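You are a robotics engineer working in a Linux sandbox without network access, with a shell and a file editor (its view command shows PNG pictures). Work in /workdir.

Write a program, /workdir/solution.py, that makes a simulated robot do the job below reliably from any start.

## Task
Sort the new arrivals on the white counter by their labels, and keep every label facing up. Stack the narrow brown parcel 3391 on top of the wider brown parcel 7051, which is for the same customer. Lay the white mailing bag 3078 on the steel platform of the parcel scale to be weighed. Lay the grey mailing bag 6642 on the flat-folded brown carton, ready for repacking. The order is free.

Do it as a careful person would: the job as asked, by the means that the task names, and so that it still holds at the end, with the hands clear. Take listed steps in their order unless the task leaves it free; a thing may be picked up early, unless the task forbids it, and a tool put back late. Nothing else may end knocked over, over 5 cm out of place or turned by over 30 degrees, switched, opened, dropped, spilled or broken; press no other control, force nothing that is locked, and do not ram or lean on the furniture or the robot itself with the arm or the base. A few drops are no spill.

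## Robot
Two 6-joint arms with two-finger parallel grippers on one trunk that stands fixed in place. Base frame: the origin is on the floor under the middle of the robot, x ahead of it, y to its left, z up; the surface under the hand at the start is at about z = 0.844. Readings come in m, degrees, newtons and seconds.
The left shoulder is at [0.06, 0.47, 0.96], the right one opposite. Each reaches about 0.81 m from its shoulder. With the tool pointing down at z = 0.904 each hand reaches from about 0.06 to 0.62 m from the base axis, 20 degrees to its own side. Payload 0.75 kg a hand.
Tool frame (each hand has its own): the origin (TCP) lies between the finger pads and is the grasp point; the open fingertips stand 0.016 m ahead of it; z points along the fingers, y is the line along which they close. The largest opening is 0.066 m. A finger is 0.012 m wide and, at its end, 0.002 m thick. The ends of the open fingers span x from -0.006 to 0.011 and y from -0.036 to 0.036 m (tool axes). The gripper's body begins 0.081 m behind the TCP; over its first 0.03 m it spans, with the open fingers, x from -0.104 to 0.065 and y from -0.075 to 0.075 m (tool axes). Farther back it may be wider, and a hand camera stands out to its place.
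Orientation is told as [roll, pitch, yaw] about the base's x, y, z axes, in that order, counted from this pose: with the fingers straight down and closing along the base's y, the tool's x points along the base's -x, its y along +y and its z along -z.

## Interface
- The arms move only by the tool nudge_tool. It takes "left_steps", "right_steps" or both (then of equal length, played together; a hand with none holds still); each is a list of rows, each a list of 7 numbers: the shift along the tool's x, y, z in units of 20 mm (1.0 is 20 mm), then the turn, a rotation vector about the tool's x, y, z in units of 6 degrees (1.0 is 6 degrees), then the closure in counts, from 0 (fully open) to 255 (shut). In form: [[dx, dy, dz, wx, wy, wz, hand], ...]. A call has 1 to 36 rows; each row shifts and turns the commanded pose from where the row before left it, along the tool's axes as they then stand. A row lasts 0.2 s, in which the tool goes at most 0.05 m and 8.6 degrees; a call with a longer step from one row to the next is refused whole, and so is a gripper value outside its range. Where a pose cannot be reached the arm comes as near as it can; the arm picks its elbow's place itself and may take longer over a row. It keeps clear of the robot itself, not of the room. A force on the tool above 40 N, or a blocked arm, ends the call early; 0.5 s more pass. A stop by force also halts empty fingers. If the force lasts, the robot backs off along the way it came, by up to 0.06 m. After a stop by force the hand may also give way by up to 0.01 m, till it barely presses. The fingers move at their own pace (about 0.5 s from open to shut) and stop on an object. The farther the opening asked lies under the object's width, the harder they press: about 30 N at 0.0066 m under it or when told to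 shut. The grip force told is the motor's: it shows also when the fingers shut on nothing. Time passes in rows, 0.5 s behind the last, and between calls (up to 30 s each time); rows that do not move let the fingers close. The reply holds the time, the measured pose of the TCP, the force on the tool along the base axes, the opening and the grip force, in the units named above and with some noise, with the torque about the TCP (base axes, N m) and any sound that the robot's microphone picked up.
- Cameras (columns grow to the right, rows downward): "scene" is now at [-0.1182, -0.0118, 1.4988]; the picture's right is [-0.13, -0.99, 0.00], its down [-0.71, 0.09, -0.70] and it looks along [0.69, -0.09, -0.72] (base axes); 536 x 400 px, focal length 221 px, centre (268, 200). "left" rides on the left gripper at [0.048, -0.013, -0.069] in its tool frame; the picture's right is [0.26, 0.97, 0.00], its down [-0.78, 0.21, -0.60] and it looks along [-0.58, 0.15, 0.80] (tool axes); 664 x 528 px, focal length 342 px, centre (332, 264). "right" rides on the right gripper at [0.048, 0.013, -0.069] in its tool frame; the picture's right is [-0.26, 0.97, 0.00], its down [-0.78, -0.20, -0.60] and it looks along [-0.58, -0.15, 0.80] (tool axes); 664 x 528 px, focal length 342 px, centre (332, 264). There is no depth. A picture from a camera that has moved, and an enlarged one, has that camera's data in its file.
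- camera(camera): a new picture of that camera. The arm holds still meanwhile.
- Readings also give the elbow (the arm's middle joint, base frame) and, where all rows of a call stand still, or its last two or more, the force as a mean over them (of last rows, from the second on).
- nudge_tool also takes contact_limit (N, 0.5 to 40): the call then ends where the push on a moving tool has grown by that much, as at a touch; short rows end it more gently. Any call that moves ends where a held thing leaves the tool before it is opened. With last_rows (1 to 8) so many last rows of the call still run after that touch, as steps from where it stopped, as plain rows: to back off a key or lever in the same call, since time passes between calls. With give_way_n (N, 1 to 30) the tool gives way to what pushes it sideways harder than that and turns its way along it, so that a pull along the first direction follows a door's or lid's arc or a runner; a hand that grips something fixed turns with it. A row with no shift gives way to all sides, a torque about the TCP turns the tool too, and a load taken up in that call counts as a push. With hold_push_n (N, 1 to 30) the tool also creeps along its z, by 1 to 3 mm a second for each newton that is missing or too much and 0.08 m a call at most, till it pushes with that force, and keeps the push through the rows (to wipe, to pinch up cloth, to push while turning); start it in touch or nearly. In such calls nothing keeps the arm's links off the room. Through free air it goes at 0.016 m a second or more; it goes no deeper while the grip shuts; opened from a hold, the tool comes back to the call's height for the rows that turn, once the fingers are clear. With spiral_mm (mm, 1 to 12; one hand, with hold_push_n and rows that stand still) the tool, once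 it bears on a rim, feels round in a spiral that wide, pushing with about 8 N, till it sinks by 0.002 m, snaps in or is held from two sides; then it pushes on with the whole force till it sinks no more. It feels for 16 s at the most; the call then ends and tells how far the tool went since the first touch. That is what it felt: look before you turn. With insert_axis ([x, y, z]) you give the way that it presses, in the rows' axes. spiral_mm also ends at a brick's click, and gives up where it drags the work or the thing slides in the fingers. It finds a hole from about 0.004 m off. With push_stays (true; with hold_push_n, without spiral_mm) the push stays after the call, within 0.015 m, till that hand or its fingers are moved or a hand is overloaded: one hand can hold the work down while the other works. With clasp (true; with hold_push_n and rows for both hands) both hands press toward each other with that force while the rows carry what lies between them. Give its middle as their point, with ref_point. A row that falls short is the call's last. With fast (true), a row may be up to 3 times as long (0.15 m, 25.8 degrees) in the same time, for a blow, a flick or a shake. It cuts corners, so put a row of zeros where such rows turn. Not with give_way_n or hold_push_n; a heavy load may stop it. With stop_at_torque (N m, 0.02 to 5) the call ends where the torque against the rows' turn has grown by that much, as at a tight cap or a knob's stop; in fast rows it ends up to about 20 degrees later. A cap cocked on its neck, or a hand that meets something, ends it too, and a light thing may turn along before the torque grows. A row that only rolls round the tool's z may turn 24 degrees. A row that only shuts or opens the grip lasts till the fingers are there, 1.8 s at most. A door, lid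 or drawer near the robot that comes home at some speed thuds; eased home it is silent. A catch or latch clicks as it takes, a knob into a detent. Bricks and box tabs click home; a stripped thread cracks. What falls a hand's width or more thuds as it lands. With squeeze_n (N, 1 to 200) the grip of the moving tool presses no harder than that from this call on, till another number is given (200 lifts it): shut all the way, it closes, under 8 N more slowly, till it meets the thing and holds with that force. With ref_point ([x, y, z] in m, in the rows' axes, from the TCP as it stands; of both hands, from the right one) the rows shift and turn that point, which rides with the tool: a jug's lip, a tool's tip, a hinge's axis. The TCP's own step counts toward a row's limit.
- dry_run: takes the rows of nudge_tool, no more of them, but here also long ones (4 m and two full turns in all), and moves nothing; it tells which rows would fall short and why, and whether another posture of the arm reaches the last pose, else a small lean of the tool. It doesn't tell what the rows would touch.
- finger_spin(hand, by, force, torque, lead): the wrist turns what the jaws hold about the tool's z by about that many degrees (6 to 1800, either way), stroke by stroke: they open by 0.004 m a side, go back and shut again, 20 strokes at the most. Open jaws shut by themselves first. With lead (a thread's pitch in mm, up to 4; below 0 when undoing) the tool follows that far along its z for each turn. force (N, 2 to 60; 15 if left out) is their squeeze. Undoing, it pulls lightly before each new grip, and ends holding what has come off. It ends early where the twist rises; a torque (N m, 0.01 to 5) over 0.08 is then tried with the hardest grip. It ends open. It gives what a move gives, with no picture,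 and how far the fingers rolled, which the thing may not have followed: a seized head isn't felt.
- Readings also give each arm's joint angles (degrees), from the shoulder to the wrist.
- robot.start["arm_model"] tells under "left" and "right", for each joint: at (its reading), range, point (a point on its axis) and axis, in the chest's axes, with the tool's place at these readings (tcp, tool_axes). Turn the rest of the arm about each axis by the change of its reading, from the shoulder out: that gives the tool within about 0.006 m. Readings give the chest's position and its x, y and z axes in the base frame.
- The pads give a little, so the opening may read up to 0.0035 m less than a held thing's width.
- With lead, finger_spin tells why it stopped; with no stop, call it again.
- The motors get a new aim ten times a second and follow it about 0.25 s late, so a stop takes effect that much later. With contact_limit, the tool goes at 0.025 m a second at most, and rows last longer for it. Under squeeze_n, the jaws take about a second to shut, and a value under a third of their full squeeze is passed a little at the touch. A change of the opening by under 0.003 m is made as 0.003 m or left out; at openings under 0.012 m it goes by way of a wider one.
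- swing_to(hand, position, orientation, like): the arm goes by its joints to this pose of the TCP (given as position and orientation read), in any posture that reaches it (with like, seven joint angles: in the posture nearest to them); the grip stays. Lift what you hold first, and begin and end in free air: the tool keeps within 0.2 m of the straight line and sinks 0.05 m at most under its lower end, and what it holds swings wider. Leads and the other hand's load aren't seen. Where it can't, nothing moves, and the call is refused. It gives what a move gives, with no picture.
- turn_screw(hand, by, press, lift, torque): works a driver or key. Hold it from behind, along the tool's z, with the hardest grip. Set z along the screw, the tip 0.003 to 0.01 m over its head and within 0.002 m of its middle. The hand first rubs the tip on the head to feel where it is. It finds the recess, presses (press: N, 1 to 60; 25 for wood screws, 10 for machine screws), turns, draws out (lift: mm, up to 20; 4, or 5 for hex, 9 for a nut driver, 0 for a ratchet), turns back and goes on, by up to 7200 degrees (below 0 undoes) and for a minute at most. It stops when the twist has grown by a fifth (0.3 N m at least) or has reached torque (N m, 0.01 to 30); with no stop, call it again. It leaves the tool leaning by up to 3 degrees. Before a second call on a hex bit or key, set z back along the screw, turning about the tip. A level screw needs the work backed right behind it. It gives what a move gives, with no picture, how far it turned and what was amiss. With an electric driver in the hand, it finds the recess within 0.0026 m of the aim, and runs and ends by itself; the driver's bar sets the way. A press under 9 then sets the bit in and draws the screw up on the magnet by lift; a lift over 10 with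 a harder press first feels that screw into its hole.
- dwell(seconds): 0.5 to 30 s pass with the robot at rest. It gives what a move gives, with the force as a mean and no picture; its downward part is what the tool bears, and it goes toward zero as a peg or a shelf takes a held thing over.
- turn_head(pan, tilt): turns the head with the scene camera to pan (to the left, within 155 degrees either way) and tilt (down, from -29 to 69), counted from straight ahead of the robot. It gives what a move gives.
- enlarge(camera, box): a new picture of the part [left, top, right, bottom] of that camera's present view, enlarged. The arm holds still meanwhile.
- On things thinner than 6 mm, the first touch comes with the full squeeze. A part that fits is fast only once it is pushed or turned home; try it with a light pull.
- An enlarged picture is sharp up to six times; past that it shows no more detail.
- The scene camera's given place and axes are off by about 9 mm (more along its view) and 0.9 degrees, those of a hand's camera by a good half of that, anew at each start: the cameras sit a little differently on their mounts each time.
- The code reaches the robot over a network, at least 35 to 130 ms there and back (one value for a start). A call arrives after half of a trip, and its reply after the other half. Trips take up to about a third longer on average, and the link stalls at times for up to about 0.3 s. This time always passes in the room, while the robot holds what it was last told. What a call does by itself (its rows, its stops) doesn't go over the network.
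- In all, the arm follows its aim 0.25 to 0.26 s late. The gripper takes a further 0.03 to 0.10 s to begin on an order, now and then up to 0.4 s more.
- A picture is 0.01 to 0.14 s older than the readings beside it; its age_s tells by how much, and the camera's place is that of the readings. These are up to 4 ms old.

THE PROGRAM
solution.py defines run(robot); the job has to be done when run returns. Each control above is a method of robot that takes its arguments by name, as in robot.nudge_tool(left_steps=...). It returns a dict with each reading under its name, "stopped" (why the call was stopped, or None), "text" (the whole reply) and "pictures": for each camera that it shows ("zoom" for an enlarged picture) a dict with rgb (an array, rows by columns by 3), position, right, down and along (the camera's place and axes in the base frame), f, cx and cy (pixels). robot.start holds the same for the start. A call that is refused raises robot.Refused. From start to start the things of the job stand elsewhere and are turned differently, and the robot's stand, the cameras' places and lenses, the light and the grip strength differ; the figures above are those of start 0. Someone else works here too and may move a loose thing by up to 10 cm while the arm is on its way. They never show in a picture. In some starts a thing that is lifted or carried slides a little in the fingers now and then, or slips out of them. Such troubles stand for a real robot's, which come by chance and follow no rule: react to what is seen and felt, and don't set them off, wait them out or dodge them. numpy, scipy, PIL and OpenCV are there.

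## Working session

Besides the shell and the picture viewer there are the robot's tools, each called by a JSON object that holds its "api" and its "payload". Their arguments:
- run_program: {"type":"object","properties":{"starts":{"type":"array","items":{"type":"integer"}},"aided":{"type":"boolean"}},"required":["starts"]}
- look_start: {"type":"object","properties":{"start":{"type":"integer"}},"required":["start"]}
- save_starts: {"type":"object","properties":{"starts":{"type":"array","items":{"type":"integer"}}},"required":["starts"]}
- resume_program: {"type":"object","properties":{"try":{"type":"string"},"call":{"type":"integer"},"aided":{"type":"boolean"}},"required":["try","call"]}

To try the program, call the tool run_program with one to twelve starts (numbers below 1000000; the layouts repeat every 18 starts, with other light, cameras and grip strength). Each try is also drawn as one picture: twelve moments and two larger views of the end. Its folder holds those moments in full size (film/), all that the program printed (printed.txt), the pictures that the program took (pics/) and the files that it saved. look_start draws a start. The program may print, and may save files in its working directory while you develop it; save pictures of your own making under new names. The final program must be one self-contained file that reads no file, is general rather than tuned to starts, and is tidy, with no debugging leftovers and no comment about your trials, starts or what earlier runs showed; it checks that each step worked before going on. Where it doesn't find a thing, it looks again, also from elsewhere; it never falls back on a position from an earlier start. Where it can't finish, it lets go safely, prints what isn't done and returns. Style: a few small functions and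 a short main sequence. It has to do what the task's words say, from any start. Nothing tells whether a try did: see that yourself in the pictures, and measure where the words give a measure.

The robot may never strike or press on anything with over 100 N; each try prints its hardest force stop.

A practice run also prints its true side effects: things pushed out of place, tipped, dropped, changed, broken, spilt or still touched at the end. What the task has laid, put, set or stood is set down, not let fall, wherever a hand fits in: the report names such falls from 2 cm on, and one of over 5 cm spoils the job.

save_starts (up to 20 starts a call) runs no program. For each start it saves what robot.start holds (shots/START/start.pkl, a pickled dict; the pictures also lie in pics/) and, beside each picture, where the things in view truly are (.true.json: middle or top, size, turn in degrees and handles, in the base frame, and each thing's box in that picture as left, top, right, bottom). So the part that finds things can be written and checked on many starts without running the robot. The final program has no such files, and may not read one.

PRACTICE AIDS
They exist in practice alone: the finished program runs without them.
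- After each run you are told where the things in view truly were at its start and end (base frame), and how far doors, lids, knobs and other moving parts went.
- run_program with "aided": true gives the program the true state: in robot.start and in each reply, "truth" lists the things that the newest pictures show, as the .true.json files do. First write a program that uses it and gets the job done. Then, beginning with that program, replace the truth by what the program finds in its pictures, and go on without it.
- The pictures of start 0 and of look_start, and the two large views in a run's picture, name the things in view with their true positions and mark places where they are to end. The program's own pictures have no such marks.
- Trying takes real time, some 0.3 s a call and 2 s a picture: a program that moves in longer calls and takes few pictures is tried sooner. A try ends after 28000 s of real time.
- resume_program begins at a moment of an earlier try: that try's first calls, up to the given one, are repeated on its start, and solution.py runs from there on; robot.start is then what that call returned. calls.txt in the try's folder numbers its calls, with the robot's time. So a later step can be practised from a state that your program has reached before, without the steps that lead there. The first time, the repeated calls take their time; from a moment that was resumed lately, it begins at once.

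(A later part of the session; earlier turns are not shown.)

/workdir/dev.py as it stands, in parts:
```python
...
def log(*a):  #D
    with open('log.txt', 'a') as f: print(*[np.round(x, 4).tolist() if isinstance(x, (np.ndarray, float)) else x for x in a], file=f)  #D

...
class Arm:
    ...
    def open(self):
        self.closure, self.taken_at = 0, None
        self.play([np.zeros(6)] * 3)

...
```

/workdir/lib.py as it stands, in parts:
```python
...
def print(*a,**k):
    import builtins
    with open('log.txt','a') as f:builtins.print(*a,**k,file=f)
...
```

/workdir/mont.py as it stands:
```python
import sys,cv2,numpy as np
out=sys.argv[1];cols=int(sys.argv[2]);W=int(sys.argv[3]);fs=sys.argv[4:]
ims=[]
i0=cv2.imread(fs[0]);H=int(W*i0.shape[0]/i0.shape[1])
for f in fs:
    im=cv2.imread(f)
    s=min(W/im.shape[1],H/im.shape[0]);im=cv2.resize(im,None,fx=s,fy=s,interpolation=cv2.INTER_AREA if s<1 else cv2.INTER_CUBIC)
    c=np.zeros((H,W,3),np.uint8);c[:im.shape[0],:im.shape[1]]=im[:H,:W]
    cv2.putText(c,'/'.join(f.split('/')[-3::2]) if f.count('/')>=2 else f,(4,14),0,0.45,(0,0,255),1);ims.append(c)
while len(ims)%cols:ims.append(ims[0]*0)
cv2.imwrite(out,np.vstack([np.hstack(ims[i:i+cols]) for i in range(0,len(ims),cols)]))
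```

```bash
cd /workdir && cut -c1-260 runs/022_start7/log.txt | grep -v 'patch' | grep -v 'find_box' | head -130
```

```text
  l 3.2 aim [0.27, 0.47, 1.12] err [2.7, -2.1, -2.3] [-0.7, 0.4, -0.3] F [8.2, -0.9, 2.8] gap 0.066 0.1 q [0, -26, 0, 104, 1, 102, 0]  
  r 6.4 aim [0.27, -0.47, 1.12] err [3.8, -2.7, -3.5] [0.7, 0.8, -0.0] F [6.0, 0.6, -1.5] gap 0.066 0.1 q [-1, -26, 0, 104, 1, 102, -1]  
panorama [0.3902, -0.3351, 0.8723, 0.0, 0.0, 86.9059] 0.9447 [0.0208, 0.0, -0.0223]
keys [0.2603, 0.3905, 0.878] [0.2616, 0.2314, 0.878]
THING narrow [0.4111, 0.0548, 0.918] -4.9471
THING wide [0.6617, 0.0614, 0.938] 92.4588
THING carton [0.411, -0.3352, 0.85] -93.1123
THING platform [0.4059, 0.3121, 0.888] 90.4646
THING white [0.62, 0.279, 0.869] 90.0
THING grey [0.6539, -0.2405, 0.869] 93.0127
plan (np.float64(0.8517015917580476), 'left', np.float64(-4.947056500169412), 50)
  l 16.3 aim [0.3693, 0.0584, 1.07] err [-1.9, 7.3, 1.1] [0.2, 0.4, 0.3] F [-6.5, 16.2, -4.5] gap 0.066 0.2 q [68, 13, 0, 85, -49, 65, 78]  
look [0.5103, 0.634, 6.6209]
  l 17.5 aim [0.3693, 0.0584, 1.025] err [0.9, -0.9, 7.3] [-0.7, -0.1, 0.4] F [1.1, -2.5, 5.9] gap 0.066 0.1 q [68, 16, 0, 88, -52, 61, 85]  
  l 18.6 aim [0.3693, 0.0584, 0.99] err [0.6, -1.2, 7.5] [-0.7, -0.2, 0.2] F [1.5, -2.9, 6.2] gap 0.066 0.0 q [68, 17, 0, 93, -55, 57, 90]  
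look [1.64, 1.2275, 6.8275]
servo [0.4085, 0.0717, 0.9067, -2.5701, 6.9825, 0.0879] 0.4193 error [26.2124, 19.0405, -54.0138]
  l 20.0 aim [0.3955, 0.0775, 0.971] err [0.1, 0.8, 3.2] [-0.0, -0.2, -0.2] F [-7.5, 13.3, -0.8] gap 0.066 0.1 q [63, 19, 0, 93, -49, 54, 89]  
  l 21.1 aim [0.3955, 0.0775, 0.936] err [1.6, -2.2, 6.7] [-0.5, -0.1, 0.1] F [0.6, -3.3, 6.4] gap 0.066 0.1 q [63, 22, 0, 95, -52, 51, 95]  
look [1.2455, 1.6286, 6.3503]
servo [0.4045, 0.076, 0.912, -5.4789, 3.0636, -0.3699] 0.5197 error [-12.6419, 3.0882, -9.4343]
  l 22.4 aim [0.3829, 0.0807, 0.9616] err [4.5, 0.3, -12.2] [1.2, 1.0, 0.2] F [9.0, -15.3, -2.8] gap 0.066 0.0 q [64, 19, 0, 98, -54, 51, 97]  
  l 23.6 aim [0.3829, 0.0807, 0.9266] err [2.6, 0.2, 7.4] [-0.6, -0.1, 0.3] F [0.7, -3.3, 5.8] gap 0.066 0.1 q [64, 20, 0, 101, -58, 48, 103]  
look [1.0379, 1.6172, 6.5219]
servo [0.4072, 0.0788, 0.9113, -4.6074, 2.4632, -0.4617] 0.4648 error [0.7191, -0.0456, -1.4149]
glance [0.0208, 0.0, -0.0223]
narrow by hand [0.4077, 0.0797, 0.9117] survey [0.4111, 0.0548, 0.918] glance None
  l 26.3 aim [0.3829, 0.0807, 0.9064] err [2.5, -0.7, 7.9] [-0.6, -0.1, 0.4] F [0.5, -2.5, 6.7] gap 0.066 0.0 q [65, 22, 0, 102, -60, 47, 107]  
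  l 27.7 aim [0.3829, 0.0807, 0.8858] err [2.2, -0.8, 7.5] [-0.6, -0.1, 0.4] F [1.9, -2.9, 6.1] gap 0.066 0.1 q [65, 24, 0, 103, -63, 45, 111]  
  l 29.1 aim [0.3829, 0.0807, 0.8858] err [2.1, -0.6, 7.2] [-0.6, -0.5, 0.2] F [-2.5, 10.3, 3.8] gap 0.0592 18.9 q [65, 24, 0, 103, -64, 45, 112]  
  l 30.7 aim [0.3829, 0.0807, 0.9258] err [-1.3, 3.4, -18.6] [2.1, 1.2, 0.1] F [-1.4, 1.8, -11.1] gap 0.0592 19.3 q [65, 23, 0, 101, -58, 48, 104]  
  l 32.0 aim [0.3816, 0.0841, 1.022] err [0.6, 0.0, -19.8] [2.1, 1.2, 0.3] F [0.6, 1.3, -9.3] gap 0.0592 18.8 q [65, 15, 0, 93, -49, 58, 88]  
  l 33.0 aim [0.3811, 0.0841, 1.0378] err [0.9, -0.7, -20.2] [2.1, 1.3, 0.3] F [1.3, 1.3, -11.2] gap 0.0592 18.8 q [65, 14, 0, 91, -47, 60, 86]  
  l 36.4 aim [0.6295, 0.114, 1.0372] err [-2.3, -1.4, -3.4] [0.3, 0.6, 0.2] F [-30.9, 12.0, -10.6] gap 0.0592 18.4 q [24, 46, 0, 35, 32, 64, -39]  
  l 37.4 aim [0.6347, 0.1135, 1.0238] err [-3.1, -1.7, -2.5] [0.3, 0.6, -0.2] F [-17.3, 8.4, -3.6] gap 0.0592 18.7 q [24, 48, 0, 34, 33, 64, -40]  
  l 38.1 aim [0.6362, 0.1139, 1.0204] err [-3.4, -2.2, -4.3] [0.5, 0.9, -0.2] F [-29.1, 12.6, -7.9] gap 0.0592 18.7 q [24, 48, 0, 34, 33, 64, -40]  
glance [0.0173, 0.025, -0.0223]
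wide [0.6582, 0.0863, 0.938] glance [0.6591, 0.0871, 0.938] 93.4559
  l 40.3 aim [0.641, 0.1089, 1.001] err [-0.7, -0.4, 2.9] [-0.2, 0.3, -0.0] F [-17.7, 8.1, -1.3] gap 0.0593 19.2 q [24, 50, 0, 33, 33, 62, -41]  
  l 41.1 aim [0.641, 0.1089, 0.997] err [1.1, -0.8, 5.4] [-0.5, -0.1, 0.1] F [14.1, -3.9, 12.2] gap 0.0593 19.4 q [24, 51, 0, 33, 34, 62, -41]  
  l 41.9 aim [0.641, 0.1089, 0.993] err [1.8, -0.6, 8.2] [-1.0, -0.1, 0.2] F [24.2, -8.1, 16.0] gap 0.0592 18.4 q [24, 50, 0, 34, 34, 61, -42]  
  l 43.1 aim [0.641, 0.1089, 0.993] err [1.3, 0.4, 0.1] [-0.6, 0.4, 0.3] F [10.8, -3.0, 6.3] gap 0.066 0.1 q [24, 50, 0, 35, 34, 60, -42]  
  l 45.1 aim [0.6244, 0.1291, 1.063] err [2.3, -3.0, -23.8] [0.3, 1.7, -0.1] F [31.9, -13.6, 5.2] gap 0.066 0.0 q [23, 46, 0, 35, 33, 66, -39]  
  l 49.4 aim [0.27, 0.47, 1.12] err [3.6, 0.3, -0.4] [-0.8, 0.0, -0.3] F [9.4, -1.2, 7.4] gap 0.066 0.1 q [-1, -26, 0, 104, 1, 102, -1]  
  r 50.1 aim [0.27, -0.47, 1.12] err [3.6, -3.6, -3.3] [0.8, 0.8, -0.1] F [6.4, 1.8, -1.9] gap 0.066 0.0 q [-2, -26, 0, 104, 1, 102, -1]  
panorama [0.4073, -0.3101, 0.8501, 0.0, 0.0, -93.0945] 0.9442 [0.0175, 0.025, -0.0224]
keys [0.2569, 0.4154, 0.878] [0.2582, 0.2563, 0.878]
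THING narrow [0.6428, 0.0997, 1.012] -57.1764
THING wide [0.66, 0.0863, 0.938] 91.1551
THING carton [0.4075, -0.3102, 0.85] -93.0386
THING platform [0.4025, 0.3371, 0.888] 90.4769
THING white [0.617, 0.303, 0.869] 90.0
THING grey [0.6508, -0.2155, 0.869] 92.8624
pinch -90.0 (np.float64(0.0), np.float64(-89.99999999999999), 0)
  l 60.0 aim [0.5964, 0.3573, 0.989] err [0.1, 1.1, 0.0] [-0.8, 0.2, 0.6] F [-31.0, 7.6, -11.3] gap 0.066 0.1 q [12, 45, 0, 34, 1, 101, -78]  
  l 61.6 aim [0.617, 0.353, 0.919] err [-2.3, 0.2, 1.2] [-0.6, 0.6, 0.4] F [-20.0, 4.5, -1.6] gap 0.066 0.1 q [12, 50, 0, 37, 1, 93, -78]  
glance [0.0175, 0.025, -0.0224]
bag [0.617, 0.303, 0.869] glance [0.617, 0.305, 0.869] 90.0
  l 63.5 aim [0.617, 0.353, 0.869] err [1.6, -3.3, 4.4] [-0.8, -0.1, 0.3] F [7.3, -0.3, 5.6] gap 0.066 0.0 q [12, 51, 0, 44, 1, 84, -78]  
  l 64.3 aim [0.617, 0.353, 0.865] err [0.5, -3.0, 1.5] [-0.7, 0.1, 0.3] F [9.7, -1.5, 5.7] gap 0.066 0.1 q [12, 52, 0, 45, 1, 83, -78]  
  l 65.0 aim [0.617, 0.353, 0.861] err [1.0, -3.0, 4.5] [-0.8, -0.1, 0.3] F [7.3, -1.5, 6.3] gap 0.066 0.0 q [12, 52, 0, 45, 1, 83, -78]  
  l 65.8 aim [0.617, 0.353, 0.857] err [1.7, -3.2, 6.1] [-0.8, -0.4, 0.3] F [12.9, -3.1, 9.6] gap 0.0657 0.1 q [12, 52, 0, 46, 1, 82, -78]  
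  l 66.7 aim [0.617, 0.353, 0.853] err [2.7, -3.8, 9.4] [-0.8, -0.8, 0.2] F [24.3, -3.9, 13.2] gap 0.0655 0.0 q [12, 52, 0, 46, 1, 82, -78]  
  l 69.2 aim [0.617, 0.353, 0.853] err [2.3, -5.0, 10.4] [-0.8, -0.8, 0.1] F [5.8, -1.7, 11.5] gap 0.005 20.8 q [12, 51, 0, 46, 1, 82, -78]  
  l 70.8 aim [0.617, 0.345, 0.909] err [-3.3, 0.8, -10.6] [-0.3, 1.1, 0.2] F [-22.1, 6.5, -6.3] gap 0.0048 21.0 q [12, 51, 0, 39, 0, 90, -77]  
  l 74.0 aim [0.617, 0.313, 1.098] err [4.6, -0.5, -25.3] [0.3, 3.0, -0.3] F [-2.1, 2.2, -9.4] gap 0.0047 20.5 q [18, 37, 0, 35, -7, 87, -73]  
  l 76.9 aim [0.4025, 0.3391, 1.073] err [3.4, -0.2, -8.5] [-0.1, 0.8, 0.1] F [17.5, -5.1, 3.8] gap 0.0047 20.3 q [21, 2, 0, 86, 0, 92, -69]  
glance [0.0175, 0.025, -0.0224]
keys [0.2568, 0.4153, 0.878] [0.2582, 0.2563, 0.878]
target [0.4025, 0.3371, 0.888] glance [0.4025, 0.3371, 0.888] 90.5039
  l 79.0 aim [0.4025, 0.3391, 1.018] err [1.5, -1.1, -3.2] [-0.2, 0.5, 0.4] F [10.5, -2.4, 4.4] gap 0.0035 32.8 q [21, 2, 0, 96, 0, 82, -69]  
  l 80.2 aim [0.4025, 0.3554, 0.988] err [-1.1, -3.9, -4.3] [-0.2, 0.6, 0.3] F [12.2, -4.5, 3.3] gap 0.0033 32.8 q [19, 2, 0, 102, 0, 76, -71]  
  l 81.6 aim [0.4025, 0.3691, 0.953] err [0.6, -2.5, 3.9] [-0.8, -0.5, 0.2] F [1.8, -1.1, 7.0] gap 0.0033 33.1 q [16, 3, 0, 107, 1, 70, -74]  
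  l 82.8 aim [0.4025, 0.3769, 0.918] err [1.0, -3.8, 5.1] [-0.9, -0.7, 0.2] F [3.9, -2.5, 8.7] gap 0.0035 32.8 q [15, 5, 0, 111, 1, 63, -75]  
  l 83.5 aim [0.4025, 0.3769, 0.914] err [1.6, -3.0, 6.1] [-0.9, -0.9, 0.2] F [2.8, -1.2, 11.1] gap 0.0034 33.4 q [15, 5, 0, 112, 1, 62, -75]  
  l 84.3 aim [0.4025, 0.3769, 0.91] err [2.4, -3.0, 8.1] [-1.0, -1.0, 0.2] F [3.1, -2.3, 13.1] gap 0.0034 33.4 q [15, 5, 0, 112, 1, 62, -75]  
  l 85.1 aim [0.4025, 0.3769, 0.906] err [3.2, -3.3, 9.6] [-1.1, -1.2, 0.2] F [3.3, -1.0, 14.2] gap 0.0031 32.6 q [15, 5, 0, 112, 1, 61, -75]  
  l 85.9 aim [0.4025, 0.3769, 0.902] err [4.3, -3.2, 12.1] [-1.1, -1.6, 0.1] F [5.2, -0.4, 19.4] gap 0.0036 33.0 q [15, 6, 0, 112, 1, 61, -75]  
  l 86.6 aim [0.4025, 0.3769, 0.898] err [5.1, -3.3, 14.7] [-1.1, -1.9, 0.1] F [-0.6, 0.1, 21.6] gap 0.0036 33.3 q [15, 6, 0, 112, 1, 60, -75]  
  l 87.4 aim [0.4025, 0.3769, 0.894] err [6.4, -3.0, 17.3] [-1.2, -2.3, 0.0] F [3.6, -0.7, 26.2] gap 0.0033 31.6 q [15, 6, 0, 113, 0, 59, -75]  
  l 88.2 aim [0.4025, 0.3769, 0.89] err [8.2, -4.0, 20.2] [-1.4, -2.9, 0.0] F [2.7, -0.1, 28.7] gap 0.0034 32.9 q [15, 6, 0, 113, 1, 58, -75]  
  l 94.2 aim [0.4025, 0.3769, 0.89] err [9.2, -3.8, 19.3] [-1.2, -3.2, 0.0] F [0.7, 1.6, 24.2] gap 0.0598 0.1 q [15, 6, 0, 113, 0, 58, -75]  
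  l 95.7 aim [0.4025, 0.3769, 1.01] err [0.1, -1.4, -11.8] [-0.1, 1.8, -0.0] F [-0.2, 1.1, -8.6] gap 0.0658 0.1 q [15, 2, 0, 100, 0, 80, -75]  
  l 99.7 aim [0.27, 0.47, 1.12] err [0.4, -1.5, -6.8] [-0.6, 1.2, -0.5] F [1.6, -1.8, -8.7] gap 0.0658 0.1 q [0, -26, 0, 105, 1, 102, -1]  
  r 100.5 aim [0.27, -0.47, 1.12] err [3.5, -3.7, -3.2] [0.8, 0.8, -0.1] F [5.8, 2.1, -2.8] gap 0.066 0.0 q [-2, -26, 0, 104, 1, 102, -1]  
panorama [0.4076, -0.3103, 0.8498, 0.0, 0.0, 86.942] 0.9452 [0.0172, 0.025, -0.0222]
keys [0.2568, 0.4156, 0.878] [0.2581, 0.2564, 0.878]
THING narrow [0.643, 0.0996, 1.012] -57.1074
THING wide [0.6595, 0.0859, 0.938] 90.9617
THING carton [0.4074, -0.3102, 0.85] -93.0348
THING platform [0.4025, 0.3372, 0.888] 90.4655
THING white [0.4106, 0.3554, 0.913] 143.1301
THING grey [0.6508, -0.2156, 0.869] 93.0128
pinch 93.0128 (np.float64(1.1375314795256988), np.float64(83.01283764839174), 36)
  r 109.9 aim [0.6317, -0.2776, 0.989] err [0.4, -2.2, -2.2] [0.4, 0.6, -0.3] F [-35.4, -4.4, -7.9] gap 0.066 0.0 q [7, 49, 0, 34, 35, 87, -74]  
  r 111.5 aim [0.6506, -0.2751, 0.919] err [-0.0, -1.9, -0.6] [0.4, 0.8, -0.2] F [-28.8, -4.8, -1.4] gap 0.066 0.0 q [7, 57, 0, 32, 35, 83, -77]  
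glance [0.0172, 0.025, -0.0222]
bag [0.6508, -0.2156, 0.869] glance [0.6499, -0.2107, 0.869] 94.3987
  r 113.4 aim [0.6523, -0.2749, 0.869] err [2.3, 1.2, 4.2] [0.6, -0.1, -0.0] F [8.8, 0.1, 5.9] gap 0.066 0.1 q [8, 59, 0, 38, 36, 76, -82]  
  r 114.2 aim [0.6523, -0.2749, 0.865] err [1.1, 1.1, 2.6] [0.6, 0.1, 0.0] F [8.0, 1.1, 5.8] gap 0.066 0.0 q [8, 59, 0, 38, 36, 76, -82]  
  r 115.0 aim [0.6523, -0.2749, 0.861] err [1.1, 1.4, 4.5] [0.6, 0.0, 0.1] F [10.9, 0.7, 6.7] gap 0.066 0.1 q [8, 59, 0, 39, 37, 75, -83]  
  r 115.7 aim [0.6523, -0.2749, 0.857] err [2.2, 1.9, 7.8] [0.8, -0.4, 0.1] F [2.6, -0.4, 7.5] gap 0.066 0.1 q [8, 59, 0, 39, 37, 75, -83]  
  r 116.5 aim [0.6523, -0.2749, 0.853] err [3.1, 1.7, 11.1] [0.8, -0.7, 0.2] F [-7.9, -2.5, 8.3] gap 0.066 0.0 q [8, 59, 0, 39, 37, 75, -83]  
  r 122.5 aim [0.6523, -0.2749, 0.853] err [3.6, 5.4, 10.4] [2.0, -0.6, -0.1] F [25.6, 2.1, 11.1] gap 0.0042 6.5 q [8, 59, 0, 39, 38, 74, -84]  
  r 124.0 aim [0.6514, -0.2669, 0.909] err [-2.3, 1.1, -22.0] [0.5, 2.3, -0.1] F [-13.9, -1.5, -5.9] gap 0.0008 33.2 q [8, 59, 0, 34, 36, 80, -78]  
  r 125.1 aim [0.6502, -0.2349, 1.06] err [-0.8, -26.9, -157.9] [0.2, 25.1, 0.1] F [-35.6, -5.7, -3.2] gap 0.0008 32.8 q [9, 56, 0, 36, 35, 79, -78] stopped in row 3 (right hand): the force on the tool passed its limit at 40 N (the readings are from after the 
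SETBACK stopped in row 3 (right hand): the force on the tool passed its limit at 40 N (the readings are from after the stop); the commanded pose is now the measured one
  l 126.3 aim [0.27, 0.47, 1.12] err [0.2, -1.5, -6.6] [-0.6, 1.2, -0.4] F [-1.9, -0.7, -1.8] gap 0.0658 0.2 q [0, -26, 0, 105, 1, 102, 0]  
  l 127.1 aim [0.27, 0.47, 1.12] err [0.2, -1.5, -6.6] [-0.6, 1.2, -0.4] F [-2.1, -0.4, -3.3] gap 0.0658 0.0 q [0, -26, 0, 105, 1, 102, 0]  
  r 127.9 aim [0.6537, -0.2734, 0.9021] err [-1.5, -0.1, -1.7] [0.2, 0.3, -0.1] F [1.6, 0.1, 4.5] gap 0.0009 33.1 q [8, 57, 0, 35, 35, 80, -79]  
  r 129.1 aim [0.6554, -0.2732, 0.8741] err [1.1, 0.0, 5.2] [0.2, -0.5, -0.1] F [8.7, 1.3, 6.3] gap 0.0009 33.6 q [8, 58, 0, 36, 36, 77, -81]  
  r 129.9 aim [0.6554, -0.2732, 0.8701] err [0.6, 0.0, 2.1] [0.3, -0.2, -0.0] F [-21.2, -2.1, 3.0] gap 0.0009 33.0 q [8, 59, 0, 36, 36, 77, -82]  
  r 130.7 aim [0.6554, -0.2732, 0.8661] err [1.2, 0.2, 3.8] [0.3, -0.4, -0.0] F [11.9, 1.8, 6.1] gap 0.0009 32.7 q [8, 59, 0, 37, 36, 76, -82]  
  r 131.4 aim [0.6554, -0.2732, 0.8621] err [1.4, -0.2, 6.1] [0.5, -0.5, -0.0] F [12.7, 2.6, 6.8] gap 0.0009 33.4 q [8, 59, 0, 37, 36, 76, -82]  
  r 132.2 aim [0.6554, -0.2732, 0.8581] err [1.9, -0.2, 8.0] [1.0, -0.6, -0.4] F [26.9, 2.3, 10.4] gap 0.0009 32.8 q [8, 59, 0, 38, 37, 75, -83]  
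  r 133.0 aim [0.6554, -0.2732, 0.8541] err [2.7, -0.3, 11.9] [1.1, -0.9, -0.3] F [13.7, 2.1, 10.4] gap 0.0008 33.2 q [8, 59, 0, 38, 37, 75, -83]  
  r 135.4 aim [0.6554, -0.2732, 0.8541] err [2.9, 0.3, 14.0] [1.4, -0.8, -0.2] F [8.8, 1.2, 2.2] gap 0.065 0.0 q [8, 59, 0, 38, 37, 75, -83]  
  r 139.0 aim [0.5975, -0.2812, 1.07] err [4.9, -2.1, -25.6] [-0.2, 2.1, -0.4] F [10.8, 2.2, -4.4] gap 0.0657 0.0 q [8, 42, 0, 36, 35, 93, -70]  
  l 139.8 aim [0.27, 0.47, 1.12] err [0.2, -1.5, -6.6] [-0.6, 1.2, -0.4] F [-1.9, -0.7, -3.0] gap 0.0658 0.0 q [0, -26, 0, 105, 1, 102, 0]  
  r 143.8 aim [0.27, -0.47, 1.12] err [1.4, -0.9, -1.5] [0.7, -0.3, 0.2] F [12.5, 1.4, 8.0] gap 0.0657 0.0 q [-1, -27, 0, 105, 1, 102, -1]  
panorama [0.4076, -0.3104, 0.8499, 0.0, 0.0, -93.1122] 0.9452 [0.0172, 0.025, -0.0221]
keys [0.2568, 0.4156, 0.878] [0.258, 0.2565, 0.878]
THING narrow [0.6431, 0.0995, 1.012] -57.1769
THING wide [0.6595, 0.0862, 0.938] 91.0548
THING carton [0.4074, -0.3103, 0.85] -93.1009
THING platform [0.4024, 0.3372, 0.888] 90.4546
THING white [0.4106, 0.3547, 0.913] 144.4623
THING grey [0.6502, -0.2279, 0.869] 166.3287
pinch -13.6713 (np.float64(0.3), np.float64(-13.671302795410167), 18)
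  r 153.6 aim [0.61, -0.2303, 0.989] err [0.3, -7.6, -0.1] [0.1, 0.3, 0.1] F [-31.5, -17.1, -11.0] gap 0.0657 0.0 q [27, 45, 0, 36, -11, 86, 40]  
```

```bash
cd /workdir && cut -c1-280 runs/022_start7/log.txt | grep -v 'find_box' | sed -n 130,420p | grep -E 'THING (white|grey)|SETBACK|pinch|stopped|patch' | head -90; cat runs/022_start7/printed.txt
```

```text
  patch [0.6547, -0.2213, 0.869] 1845 1.0 0.7162 -0.0824
  patch [0.4525, 0.3864, 0.869] 1642 1.0 0.9649 0.005
  patch [0.8734, 0.1146, 0.869] 1458 0.1071 0.8512 0.0016
  patch [0.7126, 0.0666, 0.869] 907 0.0289 0.7532 0.0256
THING white [0.4106, 0.3547, 0.913] 144.4623
THING grey [0.6502, -0.2279, 0.869] 166.3287
pinch -13.6713 (np.float64(0.3), np.float64(-13.671302795410167), 18)
  patch [0.655, -0.2225, 0.869] 1924 0.8542 0.8141 -0.0671
  r 167.2 aim [0.6415, -0.2258, 1.06] err [-10.0, -0.4, -152.1] [-0.9, 23.5, -0.5] F [-31.8, -15.8, -5.3] gap 0.0019 33.6 q [27, 51, 0, 40, -14, 74, 43] stopped in row 4 (right hand): the force on the tool passed its limit at 40 N (the readings are from after the stop); the comma
SETBACK stopped in row 4 (right hand): the force on the tool passed its limit at 40 N (the readings are from after the stop); the commanded pose is now the measured one
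  patch [0.6588, -0.2359, 0.869] 1828 1.0 0.7605 -0.0784
  patch [0.4523, 0.3864, 0.869] 1661 1.0 0.9661 0.0048
  patch [0.8733, 0.1143, 0.869] 1470 0.1094 0.8533 0.0012
  patch [0.7122, 0.0674, 0.869] 919 0.0286 0.7467 0.0271
THING white [0.4106, 0.3544, 0.913] 145.008
THING grey [0.6593, -0.227, 0.869] 94.5739
pinch 94.5739 (np.float64(1.55), np.float64(74.57392883300781), 33)
  patch [0.6468, -0.2321, 0.869] 1359 0.9203 0.7279 -0.0817
  r 212.8 aim [0.6573, -0.2394, 1.06] err [0.8, -12.5, -153.5] [-0.3, 24.1, -0.0] F [-35.6, -7.0, -4.0] gap 0.0076 15.7 q [11, 54, 0, 38, 30, 73, -69] stopped in row 3 (right hand): the force on the tool passed its limit at 40 N (the readings are from after the stop); the command
SETBACK stopped in row 3 (right hand): the force on the tool passed its limit at 40 N (the readings are from after the stop); the commanded pose is now the measured one
  patch [0.6984, -0.2287, 0.869] 2575 1.0 0.919 -0.0395
  patch [0.4519, 0.3867, 0.869] 1677 1.0 0.9688 0.0048
  patch [0.8733, 0.1143, 0.869] 1452 0.1076 0.8526 0.0028
  patch [0.7128, 0.0663, 0.869] 912 0.0249 0.7406 0.042
  patch [0.7093, -0.2421, 0.869] 2801 0.9991 0.8591 -0.0406
  patch [0.4536, 0.3907, 0.869] 1406 1.0 0.9663 0.004
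  patch [0.723, 0.0673, 0.869] 1073 0.0462 0.8511 0.0827
  patch [0.878, 0.1044, 0.869] 951 0.0174 0.8323 0.0543
  patch [0.6827, -0.2363, 0.869] 2630 1.0 0.8728 -0.045
  patch [0.8624, 0.1153, 0.869] 1590 0.1773 0.8147 0.0018
  patch [0.6989, 0.0731, 0.869] 896 0.0322 0.8141 0.0395
  patch [0.4611, 0.3747, 0.869] 713 0.7514 0.9585 0.007
  patch [0.4048, 0.3438, 0.869] 747 1.0 0.9715 0.0125
  patch [0.682, -0.2456, 0.869] 3973 1.0 1.0569 0.0421
THING white [0.7139, -0.2276, 0.869] 55.9228
THING grey None
pinch -124.0772 (np.float64(26.47641183337968), np.float64(-54.07719802856447), 45)
  patch [0.6856, -0.2374, 0.869] 2762 1.0 0.8519 -0.0469
  l 291.1 aim [0.5614, -0.0509, 1.098] err [-2.2, -13.4, -120.9] [2.0, 13.8, -0.1] F [-3.3, 4.9, 0.4] gap 0.0 0.1 q [47, 54, 0, 34, -2, 42, -11] stopped in row 13 (left hand): the force on the tool passed its limit at 40 N (the readings are from after the stop); the commanded pos
SETBACK stopped in row 13 (left hand): the force on the tool passed its limit at 40 N (the readings are from after the stop); the commanded pose is now the measured one
  patch [0.7002, -0.2289, 0.869] 2666 1.0 0.9004 -0.0399
  patch [0.4557, 0.3898, 0.869] 1698 1.0 0.9617 0.0038
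  patch [0.8735, 0.1089, 0.869] 1117 0.0942 0.8255 0.0245
  patch [0.7154, 0.0701, 0.869] 980 0.0307 0.7899 0.0556
  patch [0.7093, -0.239, 0.869] 2888 1.0 0.8795 -0.0364
  patch [0.4527, 0.3928, 0.869] 1425 1.0 0.9591 0.0051
  patch [0.7266, 0.068, 0.869] 1041 0.0454 0.8461 0.0596
  patch [0.8793, 0.1053, 0.869] 804 0.0116 0.91 0.0643
  patch [0.6858, -0.2358, 0.869] 2713 1.0 0.856 -0.0469
  patch [0.8649, 0.1206, 0.869] 1577 0.1981 0.8198 -0.0019
  patch [0.7036, 0.0729, 0.869] 842 0.0443 0.8021 0.0226
  patch [0.4587, 0.3787, 0.869] 739 0.7311 0.9588 0.006
  patch [0.4204, 0.3458, 0.869] 1315 1.0 1.0155 0.0057
  patch [0.6813, -0.247, 0.869] 4031 1.0 1.0291 0.0424
THING white [0.7135, -0.2268, 0.869] 54.6376
THING grey None
pinch -125.3624 (np.float64(26.48902717299362), np.float64(-55.36244201660158), 45)
  patch [0.6855, -0.2353, 0.869] 2846 1.0 0.8678 -0.0397
  l 370.8 aim [0.5624, -0.0545, 0.909] err [0.4, 3.4, -27.4] [1.0, 1.7, -0.1] F [18.0, -17.2, 1.0] gap 0.0 0.1 q [44, 61, 0, 34, 12, 43, -17] stopped in row 19 (left hand): the force on the tool passed its limit at 40 N (the readings are from after the stop); the commanded pose i
SETBACK stopped in row 19 (left hand): the force on the tool passed its limit at 40 N (the readings are from after the stop); the commanded pose is now the measured one
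  patch [0.696, -0.2229, 0.869] 2436 1.0 0.8974 -0.0417
  patch [0.4551, 0.3922, 0.869] 1645 1.0 0.9634 0.0041
  patch [0.8752, 0.113, 0.869] 1006 0.0594 0.8265 0.0414
  patch [0.7221, 0.0697, 0.869] 933 0.0264 0.8119 0.0384
  patch [0.7077, -0.2335, 0.869] 2794 0.9983 0.8763 -0.0365
  patch [0.4681, 0.3902, 0.869] 1727 1.0 0.9664 0.0038
  patch [0.732, 0.0666, 0.869] 980 0.0337 0.8402 0.0748
  patch [0.8809, 0.1051, 0.869] 617 0.0337 0.9514 0.015
  patch [0.6831, -0.2315, 0.869] 2545 1.0 0.8503 -0.0528
  patch [0.8675, 0.1187, 0.869] 1379 0.1423 0.8098 -0.0002
  patch [0.7114, 0.0715, 0.869] 813 0.0419 0.8023 0.0595
  patch [0.4571, 0.3804, 0.869] 743 0.7385 0.9524 0.007
  patch [0.4115, 0.349, 0.869] 1291 1.0 0.9969 0.0058
  patch [0.6876, -0.2405, 0.869] 3482 1.0 0.994 0.0234
THING white [0.7112, -0.2236, 0.869] 55.1247
THING grey None
pinch -124.8753 (np.float64(26.067305406577958), np.float64(-54.875328063964844), 45)
  patch [0.6856, -0.2315, 0.869] 2816 0.9995 0.8623 -0.0409
  l 449.4 aim [0.5612, -0.0505, 1.098] err [1.8, -5.4, -184.8] [0.9, 23.3, 0.3] F [2.8, -4.1, 1.9] gap 0.0 0.1 q [45, 59, 0, 34, 8, 43, -15] stopped in row 4 (left hand): the force on the tool passed its limit at 40 N (the readings are from after the stop); the commanded pose is 
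SETBACK stopped in row 4 (left hand): the force on the tool passed its limit at 40 N (the readings are from after the stop); the commanded pose is now the measured one
  patch [0.6977, -0.2274, 0.869] 2811 1.0 0.9 -0.035
  patch [0.4523, 0.394, 0.869] 1565 1.0 0.9654 0.0045
  patch [0.7318, 0.0756, 0.869] 910 0.0433 0.8108 0.016
  patch [0.8803, 0.125, 0.869] 711 0.0195 0.8181 0.051
  patch [0.7087, -0.2376, 0.869] 2752 0.9986 0.8462 -0.0463
  patch [0.4529, 0.3982, 0.869] 1440 1.0 0.9639 0.0028
  patch [0.7438, 0.0706, 0.869] 950 0.0388 0.8039 0.0099
  patch [0.6854, -0.2303, 0.869] 2796 1.0 0.8632 -0.0442
  patch [0.8745, 0.1307, 0.869] 1154 0.0952 0.8102 -0.0005
  patch [0.7224, 0.076, 0.869] 802 0.0348 0.7858 0.0937
Looking again: stopped in row 3 (right hand): the force on the tool passed its limit at 40 N (the readings are from after the stop); the commanded pose is now the measured one
Looking again: stopped in row 4 (right hand): the force on the tool passed its limit at 40 N (the readings are from after the stop); the commanded pose is now the measured one
Looking again: stopped in row 3 (right hand): the force on the tool passed its limit at 40 N (the readings are from after the stop); the commanded pose is now the measured one
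Looking again: stopped in row 13 (left hand): the force on the tool passed its limit at 40 N (the readings are from after the stop); the commanded pose is now the measured one
Looking again: stopped in row 19 (left hand): the force on the tool passed its limit at 40 N (the readings are from after the stop); the commanded pose is now the measured one
Looking again: stopped in row 4 (left hand): the force on the tool passed its limit at 40 N (the readings are from after the stop); the commanded pose is now the measured one
Looking again: stopped in row 17 (left hand): the force on the tool passed its limit at 40 N (the readings are from after the stop); the commanded pose is now the measured one
Not done: bag 3078 is not on the scale; bag 6642 is not on the folded carton
```

View /workdir/runs/022_start7/film.png

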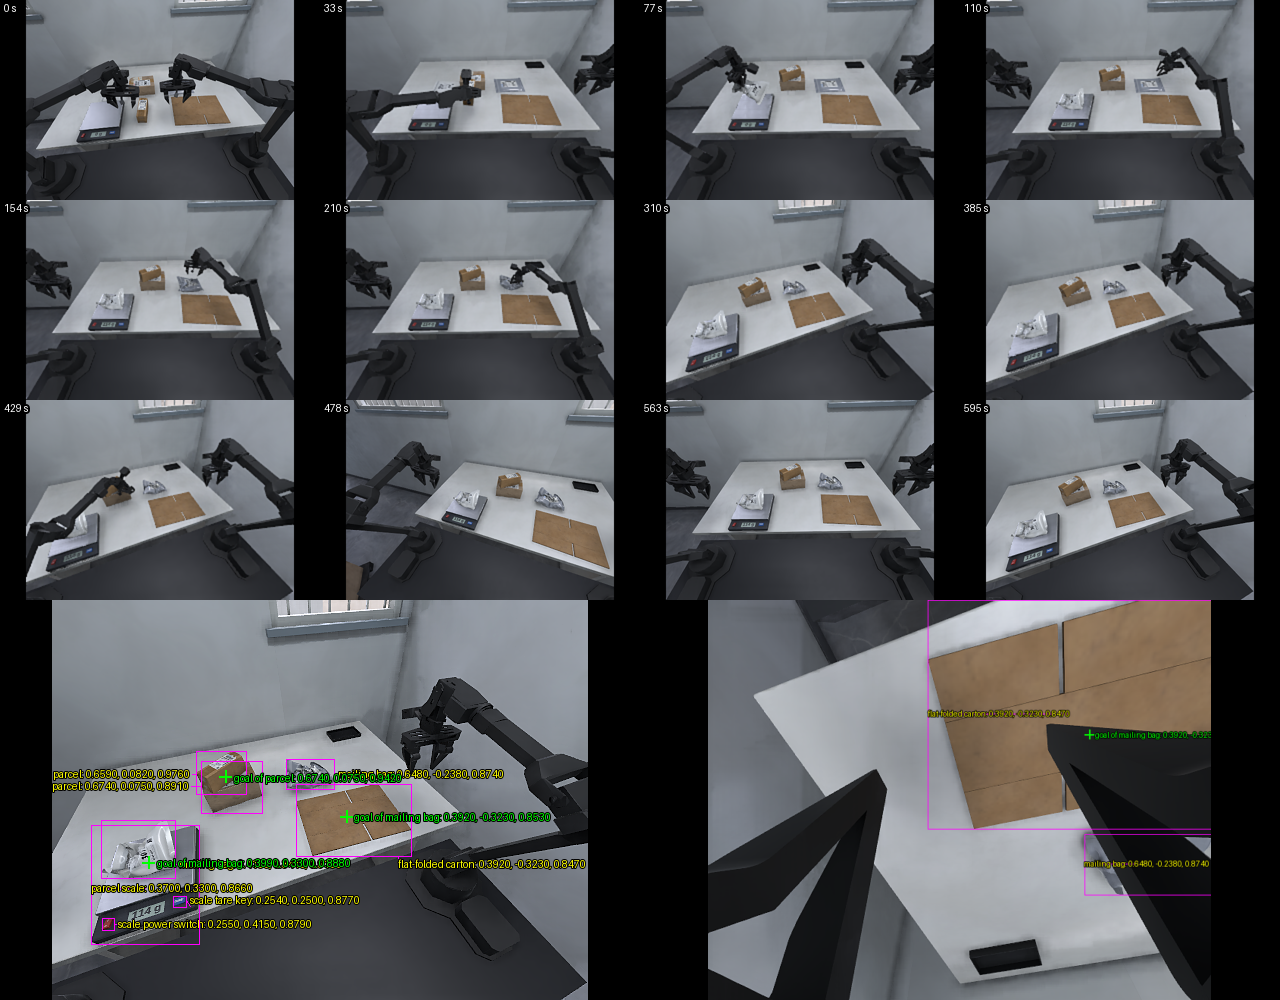

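```bash
cd /workdir && cat > fq.py <<'EOF'
import re,glob,numpy as np,ast,collections
rows=[]
for f in sorted(glob.glob('runs/*/log.txt')):
    for l in open(f):
        m=re.match(r'\s+([lr]) ([\d.]+) aim (\[.*?\]) err (\[.*?\]) (\[.*?\]) F (\[.*?\]) gap .* q (\[.*?\])(.*)',l)
        if m:
            rows.append((f,m[1],*[np.array(ast.literal_eval(m[i])) for i in (3,4,6,7)],m[8]))
print(len(rows))
q=np.array([r[5][3] for r in rows]);F=np.array([np.linalg.norm(r[4]) for r in rows]);st=np.array(['force' in r[6] for r in rows])
for lo in range(28,70,3):
    s=(q>=lo)&(q<lo+3)
    if s.any(): print(lo,s.sum(),np.round(np.percentile(F[s],[50,90,100]),1),st[s].sum())
by=collections.defaultdict(list)
prev={}
for r in rows:
    k=(r[0],r[1])
    if k in prev and prev[k][2]-r[2][2]>0.018 and np.hypot(*(prev[k]-r[2])[:2])<0.003 and not r[6].strip(): by[r[0]].append((r[3][2],r[4][2]))
    prev[k]=r[2]
for f,v in by.items(): print(f,len(v),np.round(np.percentile(np.array(v),[10,50,90,100],axis=0).T,1).tolist())
EOF
python3 fq.py
```

```text
2500
28 1 [33.8 33.8 33.8] 0
31 117 [17.5 33.3 36.9] 1
34 242 [17.6 34.8 38.6] 5
37 73 [20.6 32.3 39.5] 1
40 123 [10.2 26.3 35.9] 1
43 79 [10.2 18.9 36.5] 0
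46 201 [12.8 25.5 33. ] 0
49 87 [15.4 28.3 32.7] 0
52 20 [17.1 28.5 30.2] 0
55 18 [28.2 32.4 32.7] 0
58 15 [15.8 27.5 28.7] 0
61 6 [16.2 27.8 31.2] 0
64 3 [19.8 23.  23.8] 0
67 15 [ 8.9 14.1 23.9] 0
runs/010_start0/log.txt 7 [[4.1, 7.2, 8.2, 8.3], [5.1, 6.7, 7.1, 7.4]]
runs/010_start2/log.txt 9 [[3.1, 7.0, 13.1, 26.3], [5.1, 7.3, 14.2, 25.5]]
runs/010_start3/log.txt 6 [[2.0, 7.2, 18.4, 28.8], [7.2, 8.7, 21.2, 32.9]]
runs/010_start4/log.txt 5 [[5.5, 6.9, 9.0, 10.3], [6.0, 6.3, 7.6, 8.2]]
runs/010_start5/log.txt 5 [[5.9, 6.3, 7.3, 7.7], [6.0, 6.4, 7.3, 7.4]]
runs/010_start7/log.txt 6 [[2.6, 6.0, 15.4, 22.6], [6.0, 7.2, 12.6, 15.7]]
runs/011_start0/log.txt 3 [[7.0, 7.4, 7.8, 7.9], [6.8, 6.9, 6.9, 6.9]]
runs/011_start2/log.txt 6 [[6.4, 8.2, 12.2, 13.5], [7.0, 9.7, 14.2, 15.0]]
runs/011_start3/log.txt 2 [[6.0, 6.2, 6.5, 6.6], [5.3, 5.8, 6.2, 6.3]]
runs/011_start7/log.txt 4 [[6.7, 7.4, 8.0, 8.2], [5.5, 6.0, 6.5, 6.5]]
runs/017_start1/log.txt 3 [[7.0, 7.5, 10.4, 11.1], [6.7, 7.0, 8.0, 8.2]]
runs/017_start12/log.txt 4 [[-3.2, 2.9, 8.3, 8.4], [4.0, 5.5, 7.7, 8.1]]
runs/017_start7/log.txt 3 [[6.8, 8.6, 10.4, 10.9], [6.4, 6.6, 9.3, 10.0]]
runs/017_start9/log.txt 2 [[6.1, 6.6, 7.1, 7.2], [10.6, 11.2, 11.7, 11.8]]
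runs/018_start1/log.txt 2 [[7.2, 8.2, 9.2, 9.5], [13.0, 13.6, 14.1, 14.2]]
runs/018_start10/log.txt 2 [[9.7, 9.8, 9.9, 9.9], [10.6, 10.7, 10.8, 10.8]]
runs/018_start12/log.txt 2 [[8.9, 9.0, 9.2, 9.3], [14.7, 14.9, 15.1, 15.2]]
runs/018_start13/log.txt 2 [[7.8, 8.0, 8.3, 8.4], [9.9, 11.6, 13.3, 13.7]]
runs/018_start7/log.txt 2 [[8.7, 8.8, 9.0, 9.0], [13.3, 14.3, 15.3, 15.5]]
runs/018_start9/log.txt 2 [[8.1, 8.6, 9.1, 9.2], [11.0, 11.6, 12.2, 12.4]]
runs/019_start1/log.txt 5 [[-5.5, 4.8, 6.3, 7.2], [8.2, 9.8, 19.8, 25.3]]
runs/019_start10/log.txt 8 [[5.1, 6.0, 7.4, 8.2], [5.8, 6.8, 8.3, 10.3]]
runs/019_start12/log.txt 8 [[4.3, 5.4, 8.4, 8.5], [6.4, 8.0, 13.9, 15.5]]
runs/019_start13/log.txt 8 [[3.7, 5.0, 6.5, 6.7], [6.2, 6.9, 7.9, 9.4]]
runs/019_start7/log.txt 8 [[1.0, 6.4, 9.2, 12.1], [7.0, 8.8, 14.4, 17.8]]
runs/019_start9/log.txt 8 [[4.1, 5.2, 6.7, 6.8], [5.7, 6.8, 8.6, 8.9]]
runs/020_start1/log.txt 4 [[3.6, 4.0, 4.8, 5.1], [5.3, 5.8, 6.4, 6.6]]
runs/020_start10/log.txt 4 [[5.4, 6.6, 6.9, 7.0], [5.8, 6.6, 7.6, 7.8]]
runs/020_start12/log.txt 4 [[3.3, 3.4, 3.6, 3.7], [5.4, 5.6, 7.8, 8.7]]
runs/020_start13/log.txt 3 [[-0.4, -0.3, 2.7, 3.5], [5.7, 6.1, 6.4, 6.5]]
runs/020_start7/log.txt 4 [[3.1, 3.5, 3.6, 3.6], [6.2, 6.5, 6.8, 6.9]]
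runs/020_start9/log.txt 4 [[2.7, 3.2, 6.4, 7.6], [5.0, 5.6, 7.0, 7.6]]
runs/021_start1/log.txt 4 [[-0.9, 3.6, 5.3, 5.7], [4.5, 5.2, 6.1, 6.3]]
runs/021_start10/log.txt 4 [[0.1, 4.8, 6.3, 6.6], [5.1, 5.6, 6.6, 7.0]]
runs/021_start12/log.txt 4 [[-0.2, 2.8, 4.0, 4.4], [4.0, 5.5, 6.3, 6.5]]
runs/021_start13/log.txt 4 [[-0.6, 3.6, 4.0, 4.2], [4.9, 5.3, 5.7, 5.8]]
runs/021_start7/log.txt 4 [[-0.8, 3.4, 4.6, 4.9], [4.7, 5.8, 6.2, 6.3]]
runs/021_start9/log.txt 4 [[-2.2, 3.6, 6.2, 7.1], [3.7, 5.2, 6.7, 7.2]]
runs/022_start0/log.txt 9 [[4.4, 7.0, 7.4, 7.6], [4.9, 6.4, 7.5, 7.5]]
runs/022_start2/log.txt 14 [[0.5, 6.6, 8.1, 10.3], [5.1, 6.9, 7.9, 8.1]]
runs/022_start3/log.txt 35 [[-10.6, 2.3, 7.2, 8.1], [2.9, 4.9, 6.4, 7.6]]
runs/022_start7/log.txt 13 [[4.2, 7.3, 7.8, 8.0], [5.0, 6.1, 7.3, 7.6]]
```

```bash
cd /workdir && python3 mont.py v/m.png 3 520 runs/022_start3/pics/{020,024,056,088,160,173}_left.png
```

```text
(no output)
```

View /workdir/v/m.png

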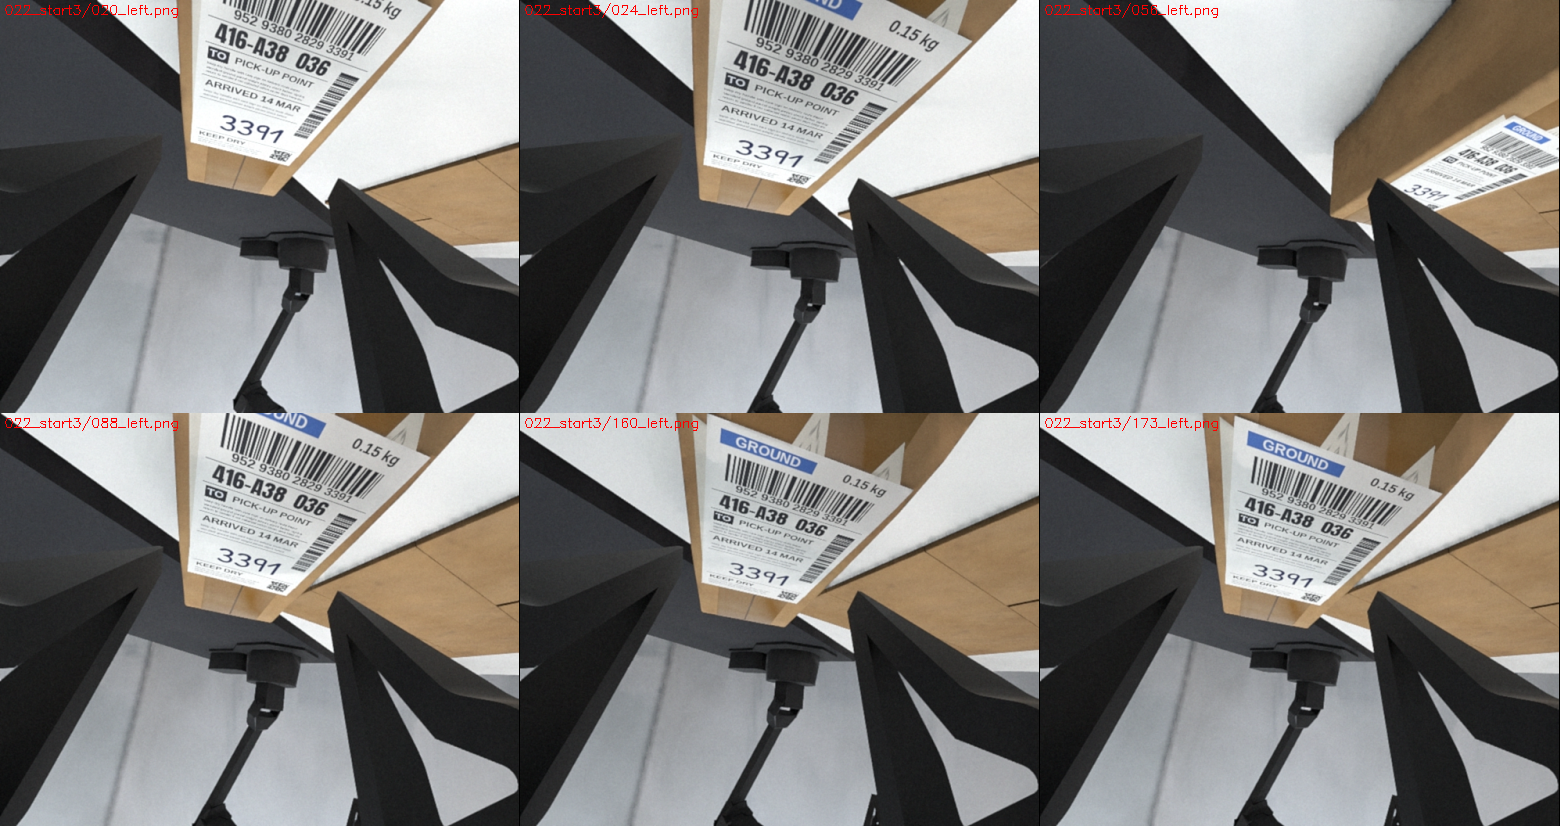

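```bash
cd /workdir && cat > plans.py <<'EOF'
import json,glob,numpy as np,sys
import dev
dev.log=lambda *a: L.append(a)
for R in (0.594,0.58):
    dev.REACH=R
    print('REACH',R)
    for s in range(18):
        f=glob.glob(f'shots/{s}/pics/*scene.true.json')[0]
        T=json.load(open(f))
        if s==0 and R>0.59: print(json.dumps(T)[:1500])
        break
EOF
python3 plans.py; ls shots/0 shots/0/pics
```

```text
REACH 0.594
{"time_s": 0.0, "things": [{"name": "parcel", "centre": [0.368, -0.059, 0.881], "size": [0.061, 0.164, 0.074], "yaw": 175.0, "tilt": 0, "foot_top_z": [0.844, 0.919], "box": [241, 212, 289, 239]}, {"name": "parcel", "centre": [0.557, -0.042, 0.891], "size": [0.139, 0.199, 0.094], "yaw": -128.0, "tilt": 0, "foot_top_z": [0.844, 0.939], "box": [227, 163, 283, 213]}, {"name": "mailing bag", "centre": [0.624, 0.198, 0.854], "corners": [[0.71, 0.302, 0.859], [0.551, 0.312, 0.852], [0.537, 0.095, 0.852], [0.696, 0.085, 0.859]], "top_z": 0.866, "box": [171, 178, 226, 204]}, {"name": "scale platform", "top": [0.399, 0.23, 0.888], "size": [0.224, 0.216], "yaw": -90.0}, {"name": "mailing bag", "centre": [0.641, -0.33, 0.857], "corners": [[0.729, -0.446, 0.851], [0.722, -0.209, 0.852], [0.554, -0.214, 0.871], [0.56, -0.449, 0.865]], "top_z": 0.879, "box": [289, 167, 349, 190]}, {"name": "flat-folded carton", "centre": [0.38, -0.37, 0.847], "size": [0.36, 0.26, 0.006], "yaw": -90.0, "tilt": 0, "foot_top_z": [0.844, 0.85], "box": [293, 195, 409, 257]}, {"name": "scale tare key", "centre": [0.254, 0.15, 0.877], "moves": "slides", "axis": [0.0, 0.0, -1.0], "now": -0.0, "shut_open": [0.0, 0.002], "box": [198, 257, 208, 264]}, {"name": "parcel scale", "centre": [0.37, 0.23, 0.866], "size": [0.24, 0.29, 0.044], "yaw": -90.0, "tilt": 0, "foot_top_z": [0.844, 0.888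], "box": [136, 200, 220, 280]}, {"name": "scale power switch", "centre": [0.255, 0.315, 0.879], "moves": "turns", "axis": [0.0, 1.0, 
REACH 0.58
shots/0:
pics
start.pkl

shots/0/pics:
000_left.json
000_left.png
000_left.true.json
000_right.json
000_right.png
000_right.true.json
000_scene.json
000_scene.png
000_scene.true.json
```

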